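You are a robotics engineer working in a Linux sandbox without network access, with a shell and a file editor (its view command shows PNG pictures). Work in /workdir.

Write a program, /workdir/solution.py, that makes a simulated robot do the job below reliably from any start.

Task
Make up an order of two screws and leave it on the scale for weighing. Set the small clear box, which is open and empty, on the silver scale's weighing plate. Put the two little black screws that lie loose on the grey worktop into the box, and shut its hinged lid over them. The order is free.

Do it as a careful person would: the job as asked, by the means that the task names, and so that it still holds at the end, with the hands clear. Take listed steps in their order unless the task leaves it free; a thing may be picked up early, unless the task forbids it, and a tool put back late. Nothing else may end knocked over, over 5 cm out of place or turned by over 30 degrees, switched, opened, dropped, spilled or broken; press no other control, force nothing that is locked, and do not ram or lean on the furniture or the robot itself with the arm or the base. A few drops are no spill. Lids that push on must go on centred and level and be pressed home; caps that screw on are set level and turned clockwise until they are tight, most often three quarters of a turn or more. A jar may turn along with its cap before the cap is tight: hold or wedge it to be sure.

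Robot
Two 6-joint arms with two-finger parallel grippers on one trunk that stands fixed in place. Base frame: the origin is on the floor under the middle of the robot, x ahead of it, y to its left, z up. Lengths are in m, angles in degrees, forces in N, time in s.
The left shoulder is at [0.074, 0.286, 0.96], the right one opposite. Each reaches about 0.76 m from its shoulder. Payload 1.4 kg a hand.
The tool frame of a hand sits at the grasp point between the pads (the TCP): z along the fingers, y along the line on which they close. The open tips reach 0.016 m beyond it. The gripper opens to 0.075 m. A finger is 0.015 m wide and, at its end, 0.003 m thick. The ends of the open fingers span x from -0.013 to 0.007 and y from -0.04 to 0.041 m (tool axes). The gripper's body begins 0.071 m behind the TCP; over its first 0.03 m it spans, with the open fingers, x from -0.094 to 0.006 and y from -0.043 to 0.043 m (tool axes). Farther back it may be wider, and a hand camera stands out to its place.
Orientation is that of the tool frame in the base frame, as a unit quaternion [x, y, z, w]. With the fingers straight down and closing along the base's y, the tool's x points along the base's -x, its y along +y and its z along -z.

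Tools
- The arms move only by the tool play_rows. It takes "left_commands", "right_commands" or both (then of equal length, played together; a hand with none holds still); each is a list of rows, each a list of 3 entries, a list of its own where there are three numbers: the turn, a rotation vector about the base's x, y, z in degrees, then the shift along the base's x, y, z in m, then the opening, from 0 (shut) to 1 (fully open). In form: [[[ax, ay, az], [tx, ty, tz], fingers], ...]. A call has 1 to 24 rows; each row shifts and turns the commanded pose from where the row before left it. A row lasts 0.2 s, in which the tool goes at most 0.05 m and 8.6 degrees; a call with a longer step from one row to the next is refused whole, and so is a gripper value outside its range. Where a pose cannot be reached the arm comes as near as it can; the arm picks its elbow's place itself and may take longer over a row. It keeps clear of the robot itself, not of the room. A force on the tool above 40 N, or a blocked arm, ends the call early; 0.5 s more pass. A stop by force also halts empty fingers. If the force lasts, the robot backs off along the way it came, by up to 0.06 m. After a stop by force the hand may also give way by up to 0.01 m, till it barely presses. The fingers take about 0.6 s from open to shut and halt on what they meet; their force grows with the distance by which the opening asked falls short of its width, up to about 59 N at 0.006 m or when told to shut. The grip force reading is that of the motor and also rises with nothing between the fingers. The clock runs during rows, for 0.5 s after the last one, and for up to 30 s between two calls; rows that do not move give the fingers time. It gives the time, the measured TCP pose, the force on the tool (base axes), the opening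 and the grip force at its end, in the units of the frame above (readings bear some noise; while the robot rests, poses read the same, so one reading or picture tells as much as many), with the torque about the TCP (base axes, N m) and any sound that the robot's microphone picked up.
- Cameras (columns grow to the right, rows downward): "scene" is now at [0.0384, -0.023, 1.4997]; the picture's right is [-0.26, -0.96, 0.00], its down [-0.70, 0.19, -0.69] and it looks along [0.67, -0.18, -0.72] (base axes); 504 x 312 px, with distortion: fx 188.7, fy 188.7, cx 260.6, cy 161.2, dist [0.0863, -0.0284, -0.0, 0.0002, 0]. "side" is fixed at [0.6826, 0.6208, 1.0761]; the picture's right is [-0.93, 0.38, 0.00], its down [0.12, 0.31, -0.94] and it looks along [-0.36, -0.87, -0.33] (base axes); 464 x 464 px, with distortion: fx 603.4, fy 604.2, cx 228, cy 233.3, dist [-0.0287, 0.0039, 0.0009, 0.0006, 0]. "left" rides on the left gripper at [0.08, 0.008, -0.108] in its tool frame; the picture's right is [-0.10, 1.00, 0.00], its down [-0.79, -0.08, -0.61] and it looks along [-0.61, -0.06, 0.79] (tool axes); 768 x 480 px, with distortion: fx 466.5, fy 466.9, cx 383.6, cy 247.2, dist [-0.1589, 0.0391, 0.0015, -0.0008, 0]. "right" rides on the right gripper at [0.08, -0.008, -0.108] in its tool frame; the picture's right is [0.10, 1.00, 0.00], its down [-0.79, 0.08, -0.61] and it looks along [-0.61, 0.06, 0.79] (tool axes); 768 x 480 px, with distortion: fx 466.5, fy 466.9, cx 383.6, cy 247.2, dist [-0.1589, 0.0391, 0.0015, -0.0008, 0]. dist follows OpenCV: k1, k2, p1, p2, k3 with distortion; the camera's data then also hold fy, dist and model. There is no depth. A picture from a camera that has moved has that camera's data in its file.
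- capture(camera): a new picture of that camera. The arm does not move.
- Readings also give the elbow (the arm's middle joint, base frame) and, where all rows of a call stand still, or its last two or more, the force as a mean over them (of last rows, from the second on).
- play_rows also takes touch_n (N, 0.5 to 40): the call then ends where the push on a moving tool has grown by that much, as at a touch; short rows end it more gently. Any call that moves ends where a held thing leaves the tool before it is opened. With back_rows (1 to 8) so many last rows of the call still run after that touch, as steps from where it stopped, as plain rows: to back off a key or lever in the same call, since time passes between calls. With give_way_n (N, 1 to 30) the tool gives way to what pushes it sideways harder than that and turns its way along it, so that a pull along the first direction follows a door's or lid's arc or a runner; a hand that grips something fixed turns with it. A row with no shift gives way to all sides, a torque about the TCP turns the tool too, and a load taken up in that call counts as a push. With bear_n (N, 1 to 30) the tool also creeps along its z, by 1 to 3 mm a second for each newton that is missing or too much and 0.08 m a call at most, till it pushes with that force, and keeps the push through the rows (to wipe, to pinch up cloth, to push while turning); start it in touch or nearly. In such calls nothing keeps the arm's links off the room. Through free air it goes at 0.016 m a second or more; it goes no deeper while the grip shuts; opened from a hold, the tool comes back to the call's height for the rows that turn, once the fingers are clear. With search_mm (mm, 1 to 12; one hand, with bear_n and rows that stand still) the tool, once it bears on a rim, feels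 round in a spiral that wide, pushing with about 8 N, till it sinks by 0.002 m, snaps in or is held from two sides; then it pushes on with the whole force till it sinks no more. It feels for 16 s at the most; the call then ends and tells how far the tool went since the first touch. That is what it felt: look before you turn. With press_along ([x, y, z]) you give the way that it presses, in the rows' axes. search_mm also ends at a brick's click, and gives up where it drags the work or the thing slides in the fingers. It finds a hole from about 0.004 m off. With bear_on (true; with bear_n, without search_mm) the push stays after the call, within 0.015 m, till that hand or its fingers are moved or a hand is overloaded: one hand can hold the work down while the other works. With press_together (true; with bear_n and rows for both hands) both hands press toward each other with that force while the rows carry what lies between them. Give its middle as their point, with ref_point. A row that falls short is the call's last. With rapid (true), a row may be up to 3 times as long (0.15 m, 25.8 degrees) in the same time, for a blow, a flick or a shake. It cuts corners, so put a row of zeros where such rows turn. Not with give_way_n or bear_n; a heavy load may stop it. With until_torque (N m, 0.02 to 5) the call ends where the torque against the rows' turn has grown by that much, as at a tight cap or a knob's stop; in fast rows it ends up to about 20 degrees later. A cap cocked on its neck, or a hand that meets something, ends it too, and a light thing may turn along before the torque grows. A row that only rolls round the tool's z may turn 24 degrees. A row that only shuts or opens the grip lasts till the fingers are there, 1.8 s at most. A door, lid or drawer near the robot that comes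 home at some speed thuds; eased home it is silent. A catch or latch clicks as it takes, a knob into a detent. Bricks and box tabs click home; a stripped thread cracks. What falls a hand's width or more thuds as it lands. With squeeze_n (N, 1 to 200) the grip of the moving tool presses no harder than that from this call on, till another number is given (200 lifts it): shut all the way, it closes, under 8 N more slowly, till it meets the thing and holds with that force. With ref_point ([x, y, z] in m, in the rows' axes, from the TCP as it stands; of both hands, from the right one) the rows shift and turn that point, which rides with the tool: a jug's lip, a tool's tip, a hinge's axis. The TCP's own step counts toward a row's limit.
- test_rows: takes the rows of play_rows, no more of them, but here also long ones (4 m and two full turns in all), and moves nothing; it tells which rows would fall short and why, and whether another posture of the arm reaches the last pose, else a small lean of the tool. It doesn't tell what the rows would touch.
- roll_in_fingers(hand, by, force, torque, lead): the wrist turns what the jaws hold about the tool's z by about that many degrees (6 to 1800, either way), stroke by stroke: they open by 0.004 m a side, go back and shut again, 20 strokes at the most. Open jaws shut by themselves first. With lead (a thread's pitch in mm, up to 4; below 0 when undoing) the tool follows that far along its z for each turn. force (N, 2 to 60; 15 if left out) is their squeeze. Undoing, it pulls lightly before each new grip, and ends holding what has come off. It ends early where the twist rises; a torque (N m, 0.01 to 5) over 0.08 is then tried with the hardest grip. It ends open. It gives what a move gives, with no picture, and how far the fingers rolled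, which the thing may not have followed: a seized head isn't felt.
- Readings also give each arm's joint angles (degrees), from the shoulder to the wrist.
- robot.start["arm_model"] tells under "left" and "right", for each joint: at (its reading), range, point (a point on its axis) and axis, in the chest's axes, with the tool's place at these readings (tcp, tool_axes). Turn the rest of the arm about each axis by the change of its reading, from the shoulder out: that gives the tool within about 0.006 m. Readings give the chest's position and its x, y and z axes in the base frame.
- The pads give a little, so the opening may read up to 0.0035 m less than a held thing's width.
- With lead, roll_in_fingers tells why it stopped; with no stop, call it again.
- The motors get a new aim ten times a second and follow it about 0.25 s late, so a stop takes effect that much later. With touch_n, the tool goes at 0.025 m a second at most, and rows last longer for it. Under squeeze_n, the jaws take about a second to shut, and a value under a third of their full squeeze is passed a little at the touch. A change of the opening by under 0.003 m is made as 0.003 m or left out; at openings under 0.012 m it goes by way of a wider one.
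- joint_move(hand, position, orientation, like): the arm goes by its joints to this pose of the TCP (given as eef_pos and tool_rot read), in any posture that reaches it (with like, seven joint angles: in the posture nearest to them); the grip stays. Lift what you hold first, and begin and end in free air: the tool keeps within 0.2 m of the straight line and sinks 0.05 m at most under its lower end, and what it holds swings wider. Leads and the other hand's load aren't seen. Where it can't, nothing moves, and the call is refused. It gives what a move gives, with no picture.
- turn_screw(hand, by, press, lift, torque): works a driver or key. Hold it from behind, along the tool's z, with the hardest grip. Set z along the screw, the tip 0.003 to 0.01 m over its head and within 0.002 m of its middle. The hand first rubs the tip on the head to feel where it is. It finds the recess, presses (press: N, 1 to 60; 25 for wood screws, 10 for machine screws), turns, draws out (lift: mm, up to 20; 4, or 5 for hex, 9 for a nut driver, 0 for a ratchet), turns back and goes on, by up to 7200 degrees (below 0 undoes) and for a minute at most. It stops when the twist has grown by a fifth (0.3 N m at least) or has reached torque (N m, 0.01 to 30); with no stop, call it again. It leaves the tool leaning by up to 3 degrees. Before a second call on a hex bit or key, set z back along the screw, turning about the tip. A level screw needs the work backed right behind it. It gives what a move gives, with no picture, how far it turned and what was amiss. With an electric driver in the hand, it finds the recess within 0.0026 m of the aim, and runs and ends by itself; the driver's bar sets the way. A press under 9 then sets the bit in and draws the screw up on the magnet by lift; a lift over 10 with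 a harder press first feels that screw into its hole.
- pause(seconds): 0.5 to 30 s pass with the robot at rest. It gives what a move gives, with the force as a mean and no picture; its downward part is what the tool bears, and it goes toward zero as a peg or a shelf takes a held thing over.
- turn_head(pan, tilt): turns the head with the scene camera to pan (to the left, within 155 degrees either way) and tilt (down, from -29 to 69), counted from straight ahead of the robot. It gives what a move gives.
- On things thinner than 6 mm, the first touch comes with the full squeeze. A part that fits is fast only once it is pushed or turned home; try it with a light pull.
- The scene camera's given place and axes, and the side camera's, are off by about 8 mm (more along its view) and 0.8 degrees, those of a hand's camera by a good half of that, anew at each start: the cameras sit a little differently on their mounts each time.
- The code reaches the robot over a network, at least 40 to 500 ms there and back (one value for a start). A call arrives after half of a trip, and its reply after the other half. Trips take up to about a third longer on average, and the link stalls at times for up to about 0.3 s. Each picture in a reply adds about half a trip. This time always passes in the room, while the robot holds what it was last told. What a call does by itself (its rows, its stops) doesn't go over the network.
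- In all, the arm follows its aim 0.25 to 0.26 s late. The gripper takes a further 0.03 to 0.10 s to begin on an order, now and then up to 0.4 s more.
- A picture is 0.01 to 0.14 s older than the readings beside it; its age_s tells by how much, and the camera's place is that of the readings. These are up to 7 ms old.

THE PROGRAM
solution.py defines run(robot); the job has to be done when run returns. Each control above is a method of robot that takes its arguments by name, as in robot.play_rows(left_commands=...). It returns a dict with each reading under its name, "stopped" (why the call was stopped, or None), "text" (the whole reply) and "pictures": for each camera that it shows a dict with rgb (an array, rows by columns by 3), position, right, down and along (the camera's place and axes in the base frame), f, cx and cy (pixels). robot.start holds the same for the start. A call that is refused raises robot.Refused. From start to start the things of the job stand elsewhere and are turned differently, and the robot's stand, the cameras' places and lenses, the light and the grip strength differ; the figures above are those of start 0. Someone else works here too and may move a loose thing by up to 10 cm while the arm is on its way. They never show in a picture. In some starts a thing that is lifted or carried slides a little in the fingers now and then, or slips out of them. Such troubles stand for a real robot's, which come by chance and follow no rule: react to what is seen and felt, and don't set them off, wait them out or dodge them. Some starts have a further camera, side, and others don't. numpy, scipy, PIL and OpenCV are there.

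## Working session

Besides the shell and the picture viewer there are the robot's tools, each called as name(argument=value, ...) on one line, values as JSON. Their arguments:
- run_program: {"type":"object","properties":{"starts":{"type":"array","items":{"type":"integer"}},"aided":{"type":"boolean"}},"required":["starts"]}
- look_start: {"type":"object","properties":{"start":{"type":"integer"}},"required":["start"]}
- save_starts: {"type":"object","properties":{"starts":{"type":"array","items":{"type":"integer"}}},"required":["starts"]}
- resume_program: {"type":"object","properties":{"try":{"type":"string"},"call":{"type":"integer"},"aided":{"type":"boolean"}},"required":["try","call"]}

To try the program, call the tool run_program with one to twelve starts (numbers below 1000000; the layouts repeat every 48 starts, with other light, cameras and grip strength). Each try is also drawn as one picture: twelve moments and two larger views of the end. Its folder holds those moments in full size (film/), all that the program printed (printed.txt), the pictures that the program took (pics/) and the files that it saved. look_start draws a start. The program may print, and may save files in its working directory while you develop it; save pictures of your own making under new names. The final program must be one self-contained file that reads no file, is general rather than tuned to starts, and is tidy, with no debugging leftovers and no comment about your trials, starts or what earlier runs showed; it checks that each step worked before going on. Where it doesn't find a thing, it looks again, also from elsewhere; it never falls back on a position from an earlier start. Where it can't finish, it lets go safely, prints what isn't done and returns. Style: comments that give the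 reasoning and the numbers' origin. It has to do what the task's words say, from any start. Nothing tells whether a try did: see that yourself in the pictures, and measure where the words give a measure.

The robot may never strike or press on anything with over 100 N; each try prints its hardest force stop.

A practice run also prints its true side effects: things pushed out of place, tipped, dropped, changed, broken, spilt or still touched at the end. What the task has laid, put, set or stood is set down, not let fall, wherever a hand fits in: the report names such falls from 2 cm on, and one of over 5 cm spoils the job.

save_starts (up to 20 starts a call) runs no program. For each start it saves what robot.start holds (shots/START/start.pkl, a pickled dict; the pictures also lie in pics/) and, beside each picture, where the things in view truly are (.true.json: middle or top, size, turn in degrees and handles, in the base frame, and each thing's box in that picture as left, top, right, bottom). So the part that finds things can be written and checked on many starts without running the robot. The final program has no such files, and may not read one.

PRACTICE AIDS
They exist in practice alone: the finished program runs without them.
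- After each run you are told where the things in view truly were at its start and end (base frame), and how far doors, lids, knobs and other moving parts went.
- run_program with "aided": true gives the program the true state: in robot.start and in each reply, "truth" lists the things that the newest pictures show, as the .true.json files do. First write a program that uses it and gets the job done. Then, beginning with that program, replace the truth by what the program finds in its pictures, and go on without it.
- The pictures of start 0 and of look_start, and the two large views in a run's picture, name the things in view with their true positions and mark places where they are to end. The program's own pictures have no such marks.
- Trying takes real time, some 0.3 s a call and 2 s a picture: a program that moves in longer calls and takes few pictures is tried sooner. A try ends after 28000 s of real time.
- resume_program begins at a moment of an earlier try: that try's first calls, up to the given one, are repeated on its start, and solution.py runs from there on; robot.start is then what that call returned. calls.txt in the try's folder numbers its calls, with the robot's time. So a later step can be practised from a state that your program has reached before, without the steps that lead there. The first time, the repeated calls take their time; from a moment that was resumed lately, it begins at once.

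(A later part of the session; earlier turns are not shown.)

View /workdir/v/a.png

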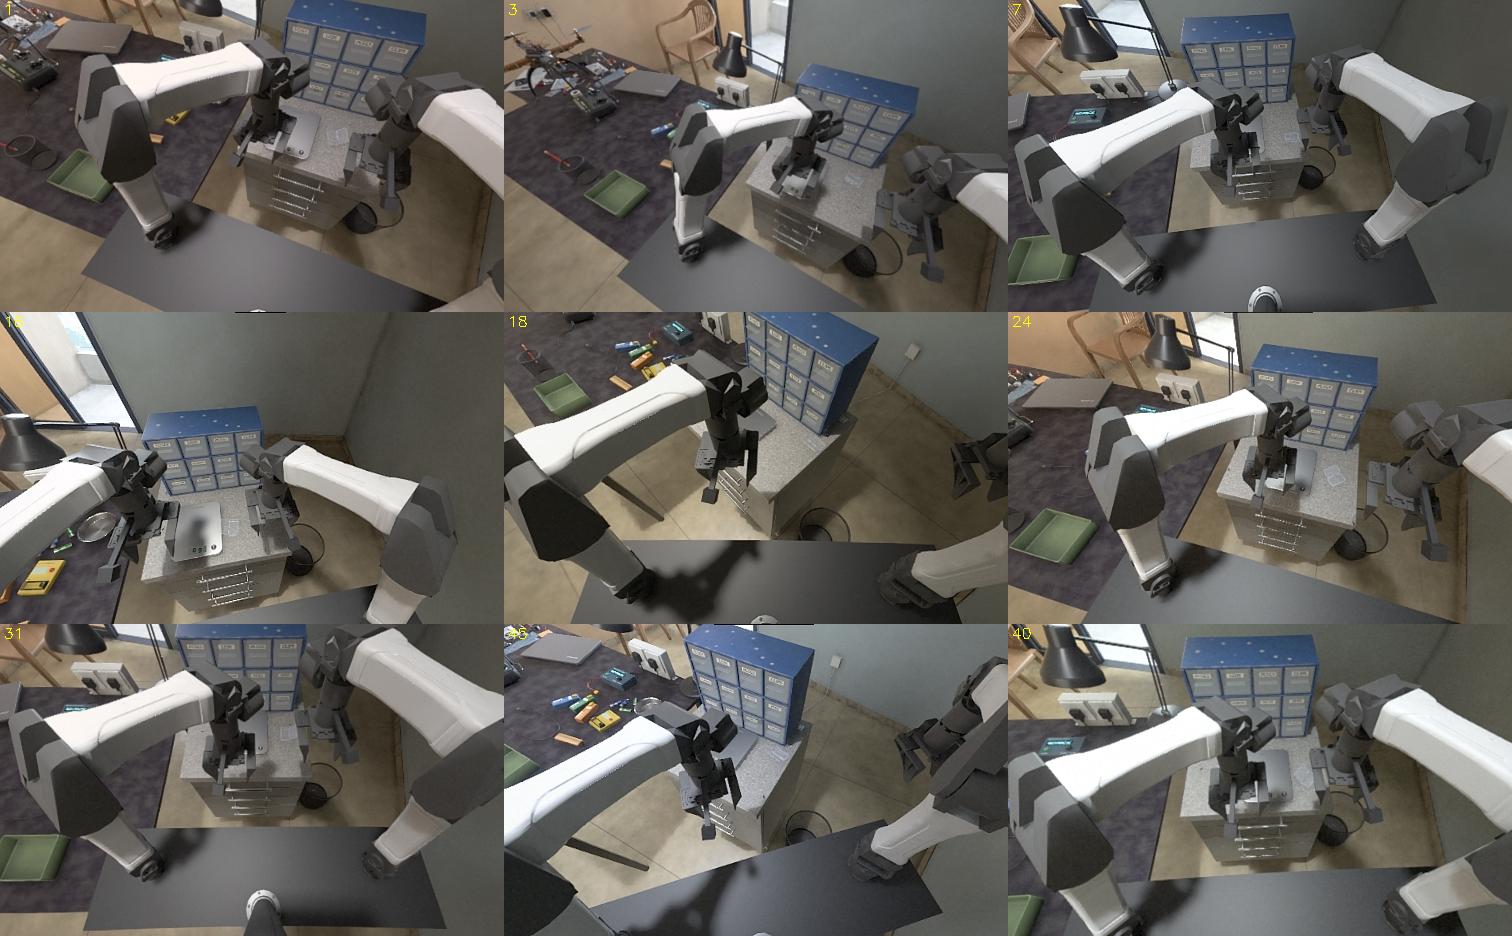

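```bash
cd /workdir && ls -la . src exp runs && wc -l src/*.py exp/*.py && cat src/a_base.py
```

```text
.:
total 112
drwxr-xr-x 10 agent agent  4096 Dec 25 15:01 .
drwxr-xr-x 22 root  root   4096 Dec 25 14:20 ..
-rw-r--r--  1 agent agent   490 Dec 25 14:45 build.py
-rw-r--r--  1 agent agent  2282 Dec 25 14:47 dev.py
drwxr-xr-x  2 agent agent  4096 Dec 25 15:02 exp
-rw-r--r--  1 agent agent   744 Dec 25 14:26 mont.py
drwxr-xr-x  2 agent agent  4096 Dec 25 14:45 old
drwxr-xr-x  2 agent agent  4096 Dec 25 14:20 pics
-rw-r--r--  1 agent agent   231 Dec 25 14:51 pv.py
drwxr-xr-x 14 agent agent  4096 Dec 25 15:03 runs
drwxr-xr-x 50 agent agent  4096 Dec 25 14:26 shots
-rw-r--r--  1 agent agent 39025 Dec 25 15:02 solution.py
drwxr-xr-x  2 agent agent  4096 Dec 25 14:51 src
drwxr-xr-x  3 agent agent  4096 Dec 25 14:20 start0
-rw-r--r--  1 agent agent  1077 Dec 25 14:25 summ.py
-rw-r--r--  1 agent agent  1511 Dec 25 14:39 t1.py
-rw-r--r--  1 agent agent   950 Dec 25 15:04 t2.py
-rw-r--r--  1 agent agent  1282 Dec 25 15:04 t3.py
drwxr-xr-x  2 agent agent  4096 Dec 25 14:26 v

exp:
total 36
drwxr-xr-x  2 agent agent 4096 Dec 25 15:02 .
drwxr-xr-x 10 agent agent 4096 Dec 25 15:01 ..
-rw-r--r--  1 agent agent 2025 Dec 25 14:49 common.py
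-rw-r--r--  1 agent agent  886 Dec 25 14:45 e1.py
-rw-r--r--  1 agent agent 1464 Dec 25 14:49 e2.py
-rw-r--r--  1 agent agent  673 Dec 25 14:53 e3.py
-rw-r--r--  1 agent agent 1211 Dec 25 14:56 e4.py
-rw-r--r--  1 agent agent 2058 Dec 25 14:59 e5.py
-rw-r--r--  1 agent agent 1013 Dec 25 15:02 e6.py

runs:
total 56
drwxr-xr-x 14 agent agent 4096 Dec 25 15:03 .
drwxr-xr-x 10 agent agent 4096 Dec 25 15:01 ..
drwxr-xr-x  4 agent agent 4096 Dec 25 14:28 004_start2
drwxr-xr-x  4 agent agent 4096 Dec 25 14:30 005_start9
drwxr-xr-x  4 agent agent 4096 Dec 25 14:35 006_start21
drwxr-xr-x  4 agent agent 4096 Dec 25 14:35 006_start43
drwxr-xr-x  4 agent agent 4096 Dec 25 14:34 006_start8
drwxr-xr-x  4 agent agent 4096 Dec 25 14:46 007_start8
drwxr-xr-x  4 agent agent 4096 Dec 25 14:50 008_start8
drwxr-xr-x  4 agent agent 4096 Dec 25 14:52 009_start8
drwxr-xr-x  4 agent agent 4096 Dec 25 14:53 010_start8
drwxr-xr-x  4 agent agent 4096 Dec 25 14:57 011_start8
drwxr-xr-x  4 agent agent 4096 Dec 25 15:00 012_start8
drwxr-xr-x  4 agent agent 4096 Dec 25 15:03 013_start8

src:
total 56
drwxr-xr-x  2 agent agent  4096 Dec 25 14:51 .
drwxr-xr-x 10 agent agent  4096 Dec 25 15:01 ..
-rw-r--r--  1 agent agent  6352 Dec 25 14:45 a_base.py
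-rw-r--r--  1 agent agent 13244 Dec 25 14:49 b_map.py
-rw-r--r--  1 agent agent 13570 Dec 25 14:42 c_find.py
-rw-r--r--  1 agent agent  2565 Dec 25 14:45 d_arm.py
-rw-r--r--  1 agent agent  2266 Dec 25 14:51 z_tap.py
  146 src/a_base.py
  251 src/b_map.py
  268 src/c_find.py
   63 src/d_arm.py
   46 src/z_tap.py
   34 exp/common.py
   19 exp/e1.py
   25 exp/e2.py
   10 exp/e3.py
   19 exp/e4.py
   32 exp/e5.py
   19 exp/e6.py
  932 total
import cv2
import numpy as np
from scipy.ndimage import map_coordinates
from scipy.optimize import minimize
from scipy.spatial.transform import Rotation

UP = np.array([0.0, 0.0, 1.0])
TOP = 0.78
TIP = np.array([0.006, 0.0, 0.016])
FINGER = np.array([[6, 10.9, -20], [6, 6.7, -8], [6, 4.7, 4], [6, 2.5, 16], [6, 0, 16],
                   [-5, 0, 16], [-15.7, 0, 5], [-24.1, 0, -7]]) * 1e-3


def turn(vector):
    """Rotation matrix of a rotation vector in degrees."""
    return cv2.Rodrigues(np.radians(np.asarray(vector, float)))[0]


def turn_of(matrix):
    """Rotation vector, in degrees, of a rotation matrix."""
    return Rotation.from_matrix(matrix).as_rotvec(degrees=True)


def norm(vector):
    return float(np.linalg.norm(vector))


def wrap(angle, period=360.0):
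    return (angle + period / 2) % period - period / 2


def blur(image, sigma):
    return cv2.GaussianBlur(image, (0, 0), sigma)


def angle_about(axis, a, b):
    """Angle that turns a into b about the axis."""
    a, b = a - axis * (a @ axis), b - axis * (b @ axis)
    return np.degrees(np.arctan2(np.linalg.det([axis, a, b]), a @ b))


def attitude(heading, lean=0.0, bank=0.0):
    return turn([0, 0, heading]) @ turn([bank, 0, 0]) @ turn([0, -lean, 0]) @ np.diag([-1.0, 1.0, -1.0])


class Kinematics:
    """One arm's joints, from the robot's own arm model (its third entry is a dummy joint)."""

    JOINTS = [0, 1, 3, 4, 5, 6]

    def __init__(self, model, chest):
        self.at = np.array(model["at"])[self.JOINTS]
        self.range = np.array(model["range"])[self.JOINTS]
        self.points = np.array(model["point"])[self.JOINTS] + chest
        axes = np.array(model["axis"])[self.JOINTS]
        self.axes = axes / np.linalg.norm(axes, axis=1)[:, None]
        self.tcp = np.array(model["tcp"]) + chest
        self.tool = Rotation.from_matrix(np.array(model["tool_axes"]).T).as_matrix()
        roll_point, roll_axis = self.points[5], self.axes[5]
        self.wrist = roll_point + roll_axis * ((self.points[4] - roll_point) @ roll_axis)

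    def links(self, joints):
        """How each link has moved from the model's posture, as (rotation, shift)."""
        rotation, shift, moves = np.eye(3), np.zeros(3), []
        for point, axis, change in zip(self.points, self.axes, joints - self.at):
            step = turn(axis * change)
            shift, rotation = shift + rotation @ (point - step @ point), rotation @ step
            moves.append((rotation, shift))
        return moves

    def forward(self, joints):
        rotation, shift = self.links(joints)[-1]
        return rotation @ self.tcp + shift, rotation @ self.tool

    def inverse(self, tcp, tool):
        """Joint angles (elbow up) for a tool pose, or None beyond the arm's length."""
        axes, points, pitch_axis = self.axes, self.points, self.axes[1]
        total = tool @ self.tool.T
        wrist = tcp + total @ (self.wrist - self.tcp)
        swing = angle_about(axes[0], self.wrist - points[0], wrist - points[0])
        back = turn(-swing * axes[0])
        wrist, total = back @ (wrist - points[0]) + points[0], back @ total
        roll_axis = total @ axes[5]
        yaw_axis = np.cross(pitch_axis, roll_axis) * np.sign(np.cross(pitch_axis, axes[5]) @ axes[4])
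        pitch = angle_about(pitch_axis, axes[4], yaw_axis)
        pitched = turn(pitch * pitch_axis)
        yaw = angle_about(axes[4], axes[5], pitched.T @ roll_axis)
        roll = angle_about(axes[5], axes[4], turn(-yaw * axes[4]) @ pitched.T @ total @ axes[4])
        spans = np.array([wrist - pitched @ (self.wrist - points[3]) - points[1],
                          points[2] - points[1], points[3] - points[2]])
        goal, upper, fore = spans - np.outer(spans @ pitch_axis, pitch_axis)
        cosine = (goal @ goal - upper @ upper - fore @ fore) / (2 * norm(upper) * norm(fore))
        if abs(cosine) > 1:
            return None
        bend = angle_about(pitch_axis, upper, fore)
        elbow = np.sign(bend) * np.degrees(np.arccos(cosine)) - bend
        shoulder = angle_about(pitch_axis, upper + turn(elbow * pitch_axis) @ fore, goal)
        return self.at + [swing, shoulder, elbow, pitch - shoulder - elbow, yaw, roll]

    def weight_moments(self, joints):
        """Rough moments (N m) of the arm's own weight about its joints."""
        moves = self.links(joints)
        masses = [(2, 1.2, (self.points[2] + self.points[3]) / 2), (3, 0.8, self.points[4]),
                  (5, 0.9, self.wrist + 0.06 * self.tool[:, 2])]
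        moments = np.zeros(6)
        for link, mass, centre in masses:
            centre = moves[link][0] @ centre + moves[link][1]
            for j in range(link + 1):
                arm = centre - moves[j][0] @ self.points[j] - moves[j][1]
                axis = moves[j][0] @ self.axes[j]
                moments[j] += 9.8 * mass * (arm[0] * axis[1] - arm[1] * axis[0])
        return moments


class Calibration:
    """What lies between one arm's readings and the truth."""

    SPREAD = np.r_[[1.5, 1.0, 1.0, 2.5, 2.5, 2.5], [0.1, 0.1, 0.5, 0.5], [0.5] * 3, [0.0003, 0.0003, 0.0006]]

    def __init__(self, kinematics, picture, tcp, tool):
        self.kinematics = kinematics
        place, axes = camera_pose(picture)
        self.given_place, self.given_axes = tool.T @ (place - tcp), tool.T @ axes
        self.tip_seen = (TIP - self.given_place) @ self.given_axes
        self.errors = np.zeros(len(self.SPREAD))

    def slack(self, moments, errors):
        return errors[:6] + np.r_[0, errors[6:10], 0] * moments

    def mount(self, errors=None):
        errors = self.errors if errors is None else errors
        axes = self.given_axes @ turn(errors[10:13])
        return TIP - axes @ (self.tip_seen + errors[13:16]), axes

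    def true_pose(self, tcp, tool):
        joints = self.kinematics.inverse(tcp, tool)
        return self.kinematics.forward(joints + self.slack(self.kinematics.weight_moments(joints), self.errors))

    def reading_for(self, tcp, tool):
        joints = self.kinematics.inverse(tcp, tool)
        return self.kinematics.forward(joints - self.slack(self.kinematics.weight_moments(joints), self.errors))


def camera_pose(picture):
    axes = np.array([picture["right"], picture["down"], picture["along"]], float).T
    return np.array(picture["position"], float), Rotation.from_matrix(axes).as_matrix()
```

```bash
cd /workdir && cat src/b_map.py src/d_arm.py
```

```text
GRID = 0.001
GRID_X, GRID_Y = np.meshgrid(np.arange(0.24, 0.82, GRID), np.arange(-0.38, 0.40, GRID))
GRID_POINTS = np.dstack([GRID_X, GRID_Y, np.full_like(GRID_X, TOP)]).astype(np.float32)


class View:
    """A hand camera's picture, with the best estimate of where it was taken from."""

    def __init__(self, picture, calibration, gap, loaded=False):
        self.rgb, self.calibration, self.gap, self.loaded = picture["rgb"], calibration, gap, loaded
        self.focal = picture["f"]
        self.matrix = np.array([[picture["f"], 0, picture["cx"]],
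                                [0, picture.get("fy", picture["f"]), picture["cy"]], [0, 0, 1.0]])
        self.distortion = np.array(picture.get("dist", [0] * 5), float)
        place, axes = camera_pose(picture)
        tool = axes @ calibration.given_axes.T
        self.joints = calibration.kinematics.inverse(place - tool @ calibration.given_place, tool)
        self.moments = calibration.kinematics.weight_moments(self.joints)
        self.place, self.axes = self.predicted(calibration.errors)
        self.grey = np.log(self.rgb.astype(np.float32).mean(2) + 8)
        self.mask_hand(8)
        self.matches = 0

    def predicted(self, errors):
        """The camera's pose by the arm's calibration alone."""
        tcp, tool = self.calibration.kinematics.forward(self.joints + self.calibration.slack(self.moments, errors))
        place, axes = self.calibration.mount(errors)
        return tcp + tool @ place, tool @ axes

    def pixels(self, seen):
        """Pixels of points given in the camera's axes."""
        depth = np.maximum(seen[..., 2], 1e-4)
        x, y = np.clip(seen[..., 0] / depth, -1.4, 1.4), np.clip(seen[..., 1] / depth, -1.4, 1.4)
        k1, k2, p1, p2, k3 = self.distortion.tolist()
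        (fx, _, cx), (_, fy, cy), _ = self.matrix.tolist()
        r = x * x + y * y
        gain = 1 + r * (k1 + r * (k2 + r * k3))
        return np.stack([fx * (x * gain + 2 * p1 * x * y + p2 * (r + 2 * x * x)) + cx,
                         fy * (y * gain + p1 * (r + 2 * y * y) + 2 * p2 * x * y) + cy], -1)

    def project(self, points):
        return self.pixels((points - self.place.astype(points.dtype)) @ self.axes.astype(points.dtype))

    def back_project(self, pixels, height):
        flat = cv2.undistortPointsIter(np.asarray(pixels, float).reshape(-1, 1, 2), self.matrix, self.distortion,
                                       None, None, (cv2.TERM_CRITERIA_COUNT, 20, 0))[:, 0]
        return hit_plane(self.place, self.axes, np.c_[flat, np.ones(len(flat))], height)

    def mask_hand(self, margin):
        """Mark the pixels that the fingers and the gripper's body leave free."""
        place, axes = self.calibration.mount()
        tip = [(x, y, z) for x, y, z in FINGER[1:7]]
        root = [(0.006, 0, -0.008), (0.006, 0.0067, -0.008), (0.008, 0.027, -0.048), (0.008, 0.027, -0.066),
                (0.008, 0, -0.066), (-0.0157, 0, 0.005), (-0.08, 0, -0.06), (-0.08, 0.027, -0.06)]
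        parts = [(np.array(part) + [0, self.gap / 2, 0]) * [1, side, 1] for part in (tip, root) for side in (-1, 1)]
        parts.append(np.array([(x, y, z) for x in (0.008, -0.05) for y in (-0.065, 0.065) for z in (-0.056, -0.09)]))
        free = np.ones(self.grey.shape, np.uint8)
        for part in parts:
            cv2.fillConvexPoly(free, cv2.convexHull(self.pixels((part - place) @ axes).astype(np.int32)), 0)
        self.free = cv2.erode(free, cv2.getStructuringElement(cv2.MORPH_ELLIPSE, (2 * margin + 1,) * 2))

    def flatten(self):
        """Lay the picture flat on the worktop and keep only its speckle."""
        pixels = self.project(GRID_POINTS)
        distance = np.linalg.norm(GRID_POINTS - self.place.astype(np.float32), axis=2)
        pixel_size = distance / np.float32(self.focal)
        self.seen = cv2.remap(self.free, pixels, None, cv2.INTER_NEAREST) > 0
        self.seen &= pixel_size * distance / (self.place[2] - TOP) < 3 * GRID
        near = np.clip(2 - pixel_size / (0.3 * GRID), 0, 1)
        fine, coarse = (cv2.remap(blur(self.grey, s), pixels, None, cv2.INTER_LINEAR) for s in (0.7, 2.0))
        weight = self.seen.astype(np.float32)
        flat = (fine + (coarse - fine) * near) * weight
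        band = (blur(flat, 0.7) / (blur(weight, 0.7) + 1e-6) - blur(flat, 2.5) / (blur(weight, 2.5) + 1e-6)) * weight
        self.speckle = band / (np.sqrt(blur(band * band, 4)) + np.float32(0.005))
        energy = np.sqrt(blur(band * band, 4))
        self.worktop = self.seen & (energy > 0.008) & (energy < 0.05)
        self.flattened_from = self.place.copy(), self.axes.copy()

    def rays_of(self, cells):
        points = np.c_[GRID_X[0, 0] + cells[:, 0] * GRID, GRID_Y[0, 0] + cells[:, 1] * GRID, np.full(len(cells), TOP)]
        seen = (points - self.flattened_from[0]) @ self.flattened_from[1]
        return seen / seen[:, 2:]


def hit_plane(place, axes, rays, height):
    directions = rays @ axes.T
    return place + directions * ((height - place[2]) / np.minimum(directions[:, 2], -1e-3))[:, None]


def sample(image, pixels, order=1):
    return map_coordinates(image, [pixels[..., 1], pixels[..., 0]], order=order)


def climb(score, start, steps):
    """The nearest maximum of a score, and its value."""
    start, steps = np.asarray(start, float), np.asarray(steps, float)
    simplex = np.r_[np.zeros((1, len(start))), np.eye(len(start))]
    best = minimize(lambda x: -score(start + x * steps), simplex[0], method="Nelder-Mead",
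                    options=dict(initial_simplex=simplex, xatol=0.05, fatol=1e-3))
    return start + best.x * steps, -best.fun


def measure_fingertips(views):
    """Fit the fingers' outline to one hand's pictures: that gives the camera's true seat."""
    calibration = views[0].calibration
    share = np.linspace(0.12, 0.88, 5)[:, None, None]
    points = (FINGER[:-1] + share * np.diff(FINGER, axis=0)).reshape(-1, 3)
    along = np.tile(np.diff(FINGER, axis=0), (len(share), 1)) * 0.01
    edges = []
    for view in views:
        smooth = blur(view.grey, 1.0)
        slopes = cv2.Sobel(smooth, -1, 1, 0) / 8, cv2.Sobel(smooth, -1, 0, 1) / 8
        for side in (-1, 1):
            outline = (points + [0, view.gap / 2, 0]) * [1, side, 1]
            seen = (outline - calibration.given_place) @ calibration.given_axes
            step = view.pixels(seen + (along * [side, 1, side]) @ calibration.given_axes) - view.pixels(seen)
            outward = np.c_[-step[:, 1], step[:, 0]] / np.linalg.norm(step, axis=1)[:, None]
            edges.append((view, seen, outward, slopes))

    def score(shift, order=1):
        total = 0
        for view, seen, outward, slopes in edges:
            pixels = view.pixels(seen + shift[..., None, :])
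            rise = sample(slopes[0], pixels, order) * outward[:, 0] + sample(slopes[1], pixels, order) * outward[:, 1]
            total = total + np.tanh(np.maximum(rise, -0.5 * rise) / 0.06).mean(-1)
        return total / len(edges)

    across = np.arange(-16, 16.1, 0.7)
    shifts = np.stack(np.meshgrid(across, across, np.arange(-15, 15.1, 3)), -1).reshape(-1, 3) * 1e-3
    shift, quality = climb(score, shifts[np.argmax(score(shifts, 0))], [3e-4, 3e-4, 1e-3])
    calibration.tip_seen = (TIP - calibration.given_place) @ calibration.given_axes + shift
    return quality


def match_speckle(a, b, reach):
    """Rays of both views to the same worktop spots, searched within reach cells."""
    half, pitch = 12, 14
    inside = cv2.erode(a.seen.astype(np.uint8), np.ones((2 * half + 1,) * 2, np.uint8), borderValue=0) > 0
    pad = reach + half
    other = cv2.copyMakeBorder(b.speckle, pad, pad, pad, pad, cv2.BORDER_CONSTANT)
    pairs = []
    for i, j in np.argwhere((inside & b.seen)[::pitch, ::pitch]) * pitch:
        patch = a.speckle[i - half:i + half + 1, j - half:j + half + 1]
        likeness = cv2.matchTemplate(other[i:i + 2 * pad + 1, j:j + 2 * pad + 1], patch, cv2.TM_CCOEFF_NORMED)
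        _, peak, _, (u, v) = cv2.minMaxLoc(likeness)
        if peak < 0.45 or min(u, v) < 1 or max(u, v) > 2 * reach - 1:
            continue
        row, column = likeness[v, u - 1:u + 2].copy(), likeness[v - 1:v + 2, u].copy()
        likeness[max(v - 3, 0):v + 4, max(u - 3, 0):u + 4] = 0
        if likeness.max() < 0.8 * peak:
            du, dv = ((s[2] - s[0]) / (2 * (2 * s[1] - s[0] - s[2]) + 1e-6) for s in (row, column))
            pairs.append([j, i, j + u - reach + du, i + v - reach + dv])
    if len(pairs) < 8:
        return None
    pairs = np.array(pairs)
    _, agree = cv2.findHomography(pairs[:, :2], pairs[:, 2:], cv2.RANSAC, 1.0)
    pairs = pairs[agree[:, 0] > 0]
    return (a.rays_of(pairs[:, :2]), b.rays_of(pairs[:, 2:])) if len(pairs) >= 8 else None


class WorktopMap:
    """Ties all pictures together by the worktop's speckle, and calibrates both arms with them."""

    def __init__(self, calibrations):
        self.calibrations, self.views, self.links = calibrations, [], []

    def begin(self, views):
        self.views = list(views)
        for reach in (45, 8):
            for view in views:
                view.flatten()
            self.links = []
            for k, view in enumerate(views):
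                self.link(view, views[:k], reach, len(views))
            self.adjust(views)
        for view in views:
            view.flatten()

    def add(self, view):
        known = [v for v in self.views if v.matches >= 60 and norm(v.place - view.place) > 0.05]
        self.views.append(view)
        for reach in (20, 6):
            self.links = [link for link in self.links if link[0] is not view]
            view.flatten()
            self.link(view, known, reach, 3)
            self.adjust([view])
        view.flatten()

    def link(self, view, others, reach, most):
        view.matches = 0
        for other in sorted(others, key=lambda v: -np.count_nonzero(v.seen & view.seen))[:most]:
            rays = match_speckle(view, other, reach)
            if rays:
                self.links.append((view, other, *rays))
                view.matches += len(rays[0])
                other.matches += len(rays[0])

    def adjust(self, views):
        """Gauss-Newton over these views' poses and both arms' calibration."""
        size = len(Calibration.SPREAD)
        slots = {c: np.arange(size) + size * k for k, c in enumerate(self.calibrations)}
        slots.update({v: np.arange(6) + size * len(self.calibrations) + 6 * k for k, v in enumerate(views)})
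        count = size * len(self.calibrations) + 6 * len(views)
        unit = np.array([0.001] * 3 + [0.2] * 3)

        def nudged(view, step):
            step = step * unit
            return view.place + step[:3], turn(step[3:]) @ view.axes

        def accumulate(residual, owners, sizes, softness):
            """Add one group of residuals, with numeric derivatives and outliers weighed down."""
            zero = np.zeros(sum(sizes))
            value = residual(*np.split(zero, sizes[:1]))
            active = np.concatenate([np.full(n, o in slots) for o, n in zip(owners, sizes)])
            index = np.concatenate([slots[o] for o in owners if o in slots])
            slope = np.array([residual(*np.split(step * 0.01, sizes[:1])) - value
                              for step in np.eye(len(zero))[active]]) / 0.01
            weight = 1 / np.sqrt(1 + (value / softness) ** 2)
            normal[np.ix_(index, index)] += (slope * weight) @ slope.T
            gradient[index] += (slope * weight) @ value

        for _ in range(12):
            normal, gradient = np.zeros((count, count)), np.zeros(count)
            for calibration in self.calibrations:
                normal[slots[calibration], slots[calibration]] += 1
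                gradient[slots[calibration]] += calibration.errors / calibration.SPREAD
            for view in self.views:
                def off_model(errors, step):
                    place, axes = nudged(view, step)
                    expected = view.predicted(view.calibration.errors + errors * Calibration.SPREAD)
                    off = np.r_[(place - expected[0]) / 0.0005, turn_of(axes @ expected[1].T) / 0.2]
                    return off / (5 if view.loaded else 1)
                if view.matches or view in slots:
                    accumulate(off_model, (view.calibration, view), (size, 6), 3.0)
            for a, b, rays_a, rays_b in self.links:
                def mismatch(step_a, step_b):
                    pose_a, pose_b = nudged(a, step_a), nudged(b, step_b)
                    in_b = (hit_plane(*pose_a, rays_a, TOP) - pose_b[0]) @ pose_b[1]
                    in_a = (hit_plane(*pose_b, rays_b, TOP) - pose_a[0]) @ pose_a[1]
                    return np.r_[in_b / in_b[:, 2:] - rays_b, in_a / in_a[:, 2:] - rays_a][:, :2].ravel() * a.focal / 1.5
                if a in slots or b in slots:
                    accumulate(mismatch, (a, b), (6, 6), 0.7)
            change = -np.linalg.solve(normal, gradient)
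            for calibration in self.calibrations:
                calibration.errors += change[slots[calibration]] * calibration.SPREAD
            for view in views:
                view.place, view.axes = nudged(view, change[slots[view]])
            if np.abs(change).max() < 0.05:
                break


FULL_GAP = 0.075


class Arm:
    """Moves one hand's fingertips to true places, and takes its pictures."""

    def __init__(self, robot, name):
        self.robot, self.name, self.reply = robot, name, robot.start
        self.side = 1 if name == "left" else -1
        self.kinematics = Kinematics(robot.start["arm_model"][name], np.array(robot.start["chest position"]))
        self.calibration = Calibration(self.kinematics, robot.start["pictures"][name], *self.reading())
        self.opening = self.gap()
        self.offset = np.zeros(3)

    def reading(self):
        return (np.array(self.reply[self.name + "_eef_pos"]),
                Rotation.from_quat(self.reply[self.name + "_tool_rot"]).as_matrix())

    def gap(self):
        return self.reply[self.name + "_finger_gap"]

    def pose(self):
        """Where the fingertips truly are, and the tool's true axes."""
        tcp, tool = self.calibration.true_pose(*self.reading())
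        return tcp + tool @ TIP + self.offset, tool

    def play(self, steps, **options):
        rows = [[[float(a) for a in rotation], [float(s) for s in shift], float(np.clip(self.opening / FULL_GAP, 0, 1))]
                for rotation, shift in steps]
        for first in range(0, len(rows), 24):
            self.reply = self.robot.play_rows(**{self.name + "_commands": rows[first:first + 24]}, **options)
            if self.reply["stopped"]:
                return False
        return True

    def follow(self, poses, pace=0.03, **options):
        """Take the fingertips through these poses in straight lines."""
        steps = []
        tcp, tool = self.reading()
        for tip, axes in poses:
            goal, goal_tool = self.calibration.reading_for(tip - self.offset - axes @ TIP, axes)
            shift, rotation = goal - tcp, turn_of(goal_tool @ tool.T)
            count = int(max(norm(shift) / pace, norm(rotation) / 7)) + 1
            steps += [(rotation / count, shift / count)] * count
            tcp, tool = goal, goal_tool
        return self.play(steps, **options)

    def go(self, tip, tool, pace=0.03, within=0.004, **options):
        for _ in range(6):
            if not self.follow([(tip, tool)], pace, **options):
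                return False
            if norm(self.pose()[0] - tip) < within:
                break
        return True

    def grip(self, opening, **options):
        self.opening = opening
        return self.play([(np.zeros(3), np.zeros(3))], **options)

    def picture(self):
        return self.robot.capture(camera=self.name)["pictures"][self.name]
```

```bash
cd /workdir && cat src/c_find.py
```

```text
PLATE = TOP + 0.018
SCALE_HALF = np.array([0.110, 0.085])
PAN_MIDDLE = np.array([0.018, 0.0, 0.0])
BOX_HALF = np.array([0.0305, 0.0165])
BOX_HEIGHT = 0.011
HINGE = np.array([0.0, 0.017, 0.012])
LID_WIDTH = 0.034
LID_OPEN = 150.0
SCREW_AXIS = 0.0025


class Place:
    """Where a thing stands: the point under its middle, and its turn about the vertical."""

    def __init__(self, x, y, z, yaw, score=0.0):
        self.point, self.yaw, self.score = np.array([x, y, z]), wrap(yaw), score
        self.axes = turn([0, 0, yaw])

    def to_world(self, points):
        return np.asarray(points) @ self.axes.T + self.point

    def to_local(self, points):
        return (np.asarray(points) - self.point) @ self.axes


def along_lines(corners, spacing, closed=True):
    """Points along a polygon's sides, each with the side's direction (rows of six)."""
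    corners = np.array(corners, float)
    rows = []
    for a, b in zip(corners, np.roll(corners, -1, 0) if closed else corners[1:]):
        count = max(1, round(norm(b - a) / spacing))
        rows += [np.r_[a + (b - a) * (k + 0.5) / count, (b - a) / norm(b - a)] for k in range(count)]
    return np.array(rows)


def rectangle(half, z, middle=(0, 0)):
    return [(middle[0] + i * half[0], middle[1] + j * half[1], z) for i, j in ((1, 1), (-1, 1), (-1, -1), (1, -1))]


def scale_outline(spacing):
    radius = 0.02
    angles = np.radians([90 * k + a for k in range(4) for a in (0, 30, 60, 90)])
    middles = np.repeat(rectangle(SCALE_HALF - radius, 0), 4, axis=0)
    ring = np.radians(np.arange(0, 360, 45))
    return np.r_[along_lines(middles + radius * np.c_[np.cos(angles), np.sin(angles), 0 * angles], spacing * 2),
                 along_lines(rectangle((0.0125, 0.0305), 0, (-0.086, 0)), spacing),
                 along_lines([-0.086, -0.055, 0] + 0.0085 * np.c_[np.cos(ring), np.sin(ring), 0 * ring], spacing)]


def lid_point(angle, out, along=0.0):
    """A point of the lid, so far out from the hinge, in the box's own axes."""
    return HINGE + [along, -out * np.cos(np.radians(angle)), out * np.sin(np.radians(angle))]


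def tray_outline(spacing):
    return np.r_[along_lines(rectangle(BOX_HALF, BOX_HEIGHT - 0.0005), spacing),
                 along_lines(rectangle(BOX_HALF, 0.0008), spacing * 1.5)]


def lid_outline(angle, spacing):
    corners = [lid_point(angle, out, side * BOX_HALF[0])
               for out, side in ((0.001, 1), (LID_WIDTH, 1), (LID_WIDTH, -1), (0.001, -1))]
    return along_lines(corners, spacing, closed=False)


def edge_field(view, distance):
    """Edges as complex numbers: strength up to 1, angle twice the edge's direction."""
    smooth = blur(view.grey, np.clip(0.0008 * view.focal / distance, 1.0, 2.5))
    slope = cv2.Sobel(smooth, -1, 1, 0) / 8 + 1j * cv2.Sobel(smooth, -1, 0, 1) / 8
    return -slope ** 2 / (np.abs(slope) ** 2 + 0.025 ** 2) * view.free


def ridge_field(view, distance):
    """The same for thin pale lines, as the clear box's edges are."""
    sigma = np.clip(0.0005 * view.focal / distance, 1.1, 2.2)
    colours = np.log(view.rgb.astype(np.float32) + 10)
    smooth = blur(colours @ np.float32(RIDGE_MIX), sigma)
    xx, yy, xy = (cv2.Sobel(smooth, -1, *order) * sigma ** 2 / 4 for order in ((2, 0), (0, 2), (1, 1)))
    field = (xx - yy) + 2j * xy
    strength = np.clip(np.minimum(-(xx + yy), np.abs(field)), 0, None)
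    return field / (np.abs(field) + 1e-6) * np.tanh(strength / RIDGE_FULL) * view.free
RIDGE_MIX=[-0.5,0.0,1.0]; RIDGE_FULL=0.02


class Evidence:
    """How well lines in space agree with the edges or ridges of some pictures."""

    def __init__(self, views, field_of, near):
        self.views = views
        fields = [field_of(v, norm(v.place - near)) for v in views]
        self.fields = [np.dstack([f.real, f.imag, v.free]).astype(np.float32) for f, v in zip(fields, views)]

    def at(self, points, directions):
        """Agreement (-1 to 1) of each line piece, and the number of pictures that show it."""
        total, shown = 0, 0
        for view, field in zip(self.views, self.fields):
            pixels = view.project(points)
            step = view.project(points + 0.001 * directions) - pixels
            step = step[..., 0] + 1j * step[..., 1]
            values = np.stack([sample(field[..., k], pixels) for k in range(3)], -1)
            total = total + ((values[..., 0] + 1j * values[..., 1]) * np.conj(step) / (step + 1e-9)).real
            shown = shown + values[..., 2]
        return total, shown

    def score(self, outline, place):
        total, shown = self.at(place.to_world(outline[:, :3]), outline[:, 3:] @ place.axes.T)
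        return np.mean((total - 0.1 * shown) / np.maximum(shown, 1) ** 0.7) / max(shown.max(), 1) ** 0.3

    def refine(self, outline, place):
        z = place.point[2]
        best, score = climb(lambda p: self.score(outline, Place(p[0], p[1], z, p[2])),
                            [*place.point[:2], place.yaw], [0.001, 0.001, 1.5])
        return Place(best[0], best[1], z, best[2], score)

    def search(self, outline, low, high, z, yaws, cell, keep=5):
        """The likeliest places of an outline whose middle lies between two corners of the floor plan."""
        border = int(np.linalg.norm(outline[:, :2], axis=1).max() / cell) + 2
        xs, ys = (np.arange(a - border * cell, b + border * cell, cell) for a, b in zip(low, high))
        plan = np.dstack([*np.meshgrid(xs, ys), np.zeros((len(ys), len(xs)))]).astype(np.float32)
        fields = [blur(f, 0.8) for f in self.fields]
        layers, maps = {}, {}

        def agreement(height, heading, rise):
            if height not in layers:
                points = plan + np.float32([0, 0, z + height * 0.002])
                layers[height] = []
                for view, field in zip(self.views, fields):
                    pixels = view.project(points)
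                    steps = [(view.project(points + 0.002 * e) - pixels).view(np.complex64)[..., 0]
                             for e in np.eye(3, dtype=np.float32)]
                    layers[height].append((cv2.remap(field, pixels, None, cv2.INTER_LINEAR), steps))
            if (height, heading, rise) not in maps:
                direction = turn([0, 0, heading * 15]) @ turn([0, -rise * 15, 0])[:, 0]
                total, shown = 0, 0
                for values, steps in layers[height]:
                    step = sum(float(d) * s for d, s in zip(direction, steps))
                    total = total + ((values[..., 0] + 1j * values[..., 1]) * np.conj(step) / (step + 1e-9)).real
                    shown = shown + values[..., 2]
                maps[height, heading, rise] = total / np.maximum(shown, 1) ** 0.7
            return maps[height, heading, rise]

        rows, columns = len(ys) - 2 * border, len(xs) - 2 * border
        found = []
        for yaw in yaws:
            axes, total = turn([0, 0, yaw]), np.zeros((rows, columns), np.float32)
            for point, direction in zip(outline[:, :3] @ axes.T, outline[:, 3:] @ axes.T):
                rise = round(np.degrees(np.arcsin(direction[2])) / 15)
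                heading = round(np.degrees(np.arctan2(direction[1], direction[0])) / 15) % (24 if rise else 12)
                j, i = np.round(point[:2] / cell).astype(int) + border
                total += agreement(round(point[2] / 0.002), heading, rise)[i:i + rows, j:j + columns]
            _, peak, _, (j, i) = cv2.minMaxLoc(total)
            found.append(Place(xs[j + border], ys[i + border], z, yaw, peak))
        distinct = []
        for place in sorted(found, key=lambda p: -p.score):
            if all(norm(place.point - p.point) > 4 * cell or abs(wrap(place.yaw - p.yaw)) > 10 for p in distinct):
                distinct.append(place)
        return distinct[:keep]


WORK_LOW, WORK_HIGH = np.array([0.28, -0.34]), np.array([0.76, 0.36])


def find_scale(views):
    evidence = Evidence(views, edge_field, np.array([0.5, 0, PLATE]))
    guesses = evidence.search(scale_outline(0.008), WORK_LOW + 0.08, WORK_HIGH - 0.08, PLATE, range(0, 360, 3), 0.002)
    return max((evidence.refine(scale_outline(0.004), g) for g in guesses), key=lambda p: p.score)


def box_outline(angle, spacing):
    return np.r_[tray_outline(spacing), lid_outline(angle, spacing)]


def find_box(views, low, high, z, yaws=range(0, 360, 4), angle=LID_OPEN, cell=0.0015):
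    evidence = Evidence(views, ridge_field, np.r_[(low + high) / 2, z])
    guesses = evidence.search(box_outline(angle, 0.006), low, high, z, yaws, cell)
    return sorted((evidence.refine(box_outline(angle, 0.003), g) for g in guesses), key=lambda p: -p.score)


def find_cabinet(views, scale):
    """A point on the foot of the blue cabinet's front, and the front's outward normal."""
    feet = []
    for view in views:
        colours = blur(np.log(view.rgb.astype(np.float32) + 6), 1.0)
        blue = cv2.remap(colours[..., 2] - colours[..., 0], view.project(GRID_POINTS), None, cv2.INTER_LINEAR)
        if view.matches < 60:
            continue
        blue = (blue > np.median(blue[view.worktop]) + 0.35) & view.seen & ~hidden_by_scale(view, scale, GRID_POINTS, 0.004)
        blue = cv2.erode(blue.astype(np.uint8), np.ones((9, 3), np.uint8)) > 0
        rows = np.flatnonzero(blue.any(1))[::4]
        feet += [(GRID_X[0, j], GRID_Y[i, 0]) for i, j in zip(rows, blue[rows].argmax(1))]
    if len(feet) < 15:
        return None
    feet, best = np.array(feet), (0, None, None)
    for angle in np.radians(np.arange(-30, 30.1, 0.5)):
        normal = -np.array([np.cos(angle), np.sin(angle)])
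        depth = np.sort(-feet @ normal)
        support = np.searchsorted(depth, depth + 0.005) - np.arange(len(depth)) * 1.5
        if support.max() > best[0]:
            best = support.max(), np.r_[-normal * depth[support.argmax()], TOP], np.r_[normal, 0]
    return best[1:] if best[0] >= 12 else None


def scale_distance(scale, points):
    """How far points lie outside the scale's rounded footprint (negative inside)."""
    beyond = np.abs(scale.to_local(points)[..., :2]) - (SCALE_HALF - 0.02)
    return np.linalg.norm(np.maximum(beyond, 0), axis=-1) + np.minimum(beyond.max(-1), 0) - 0.02


def hidden_by_scale(view, scale, points, margin):
    """Whether worktop points lie under the scale or, as this view looks, behind it."""
    raised = view.place + (points - view.place) * (view.place[2] - PLATE) / (view.place[2] - points[..., 2:])
    return np.minimum(scale_distance(scale, points), scale_distance(scale, raised)) < margin


def darkness(view):
    """How much darker each pixel is than its surroundings, from 0 to 1."""
    bright = blur(view.rgb.astype(np.float32).mean(2), 0.8)
    small = cv2.resize(np.clip(bright, 0, 255).astype(np.uint8), None, fx=0.5, fy=0.5, interpolation=cv2.INTER_AREA)
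    around = cv2.resize(cv2.medianBlur(small, 41), bright.shape[::-1]).astype(np.float32)
    return np.clip(1 - (bright + 2) / (around + 2), 0, 1)


def screw_shape(view, place, origin, size, fine=3):
    """A lying M3 x 8 screw's silhouette in a window of the picture."""
    ring = np.radians(np.arange(0, 360, 30))
    shape = np.zeros((size * fine, size * fine), np.uint8)
    for ends, radius in (((-0.0055, -0.0025), 0.00275), ((-0.0025, 0.0055), 0.0015)):
        points = [(x, radius * np.cos(a), SCREW_AXIS - 0.1 * x + radius * np.sin(a)) for x in ends for a in ring]
        pixels = (view.project(place.to_world(points)) - origin + 0.5) * fine - 0.5
        cv2.fillConvexPoly(shape, cv2.convexHull(np.round(pixels).astype(np.int32)), 255)
    return blur(cv2.resize(shape, (size, size), interpolation=cv2.INTER_AREA).astype(np.float32) / 255, 1.0)


def fit_screw(view, dark, pixel, z):
    """The screw that best explains a dark spot; its score is the likeness, up to 1."""
    point = view.back_project([pixel], z + SCREW_AXIS)[0]
    half = int(0.009 * view.focal / norm(point - view.place)) + 3
    slack = half // 3 + 1
    origin = np.round(pixel) - half
    window = cv2.getRectSubPix(dark, (2 * (half + slack) + 1,) * 2, tuple(origin + half))
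    best = None
    for yaws in (np.arange(0, 360, 20), np.array([-10, -5, 5, 10])):
        for yaw in yaws + (best.yaw if best else 0):
            shape = screw_shape(view, Place(*point[:2], z, yaw), origin, 2 * half + 1)
            _, likeness, _, shift = cv2.minMaxLoc(cv2.matchTemplate(window, shape, cv2.TM_CCOEFF_NORMED))
            if best is None or likeness > best.score:
                middle = view.back_project([pixel + np.array(shift) - slack], z + SCREW_AXIS)[0]
                best = Place(*middle[:2], z, yaw, likeness)
    return best


def spot_screws(view, z, allowed):
    """Screws that one picture shows on the level z, at points that pass the test given."""
    dark = darkness(view)
    count, labels, stats, middles = cv2.connectedComponentsWithStats((dark > 0.4).astype(np.uint8))
    found = []
    if count > 1:
        points = view.back_project(middles[1:], z + SCREW_AXIS)
        for k in np.flatnonzero(allowed(points)) + 1:
            left, top, width, height, area = stats[k]
            pixel_size = norm(points[k - 1] - view.place) / view.focal
            window = np.s_[max(top - 2, 0):top + height + 2, max(left - 2, 0):left + width + 2]
            whole = min(left, top) > 1 and view.free[window].shape == (height + 4, width + 4) and view.free[window].all()
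            if whole and 8e-6 < area * pixel_size ** 2 < 9e-5 and max(width, height) * pixel_size < 0.018:
                found.append(fit_screw(view, dark, middles[k], z))
    return [screw for screw in found if screw.score > 0.5]
```

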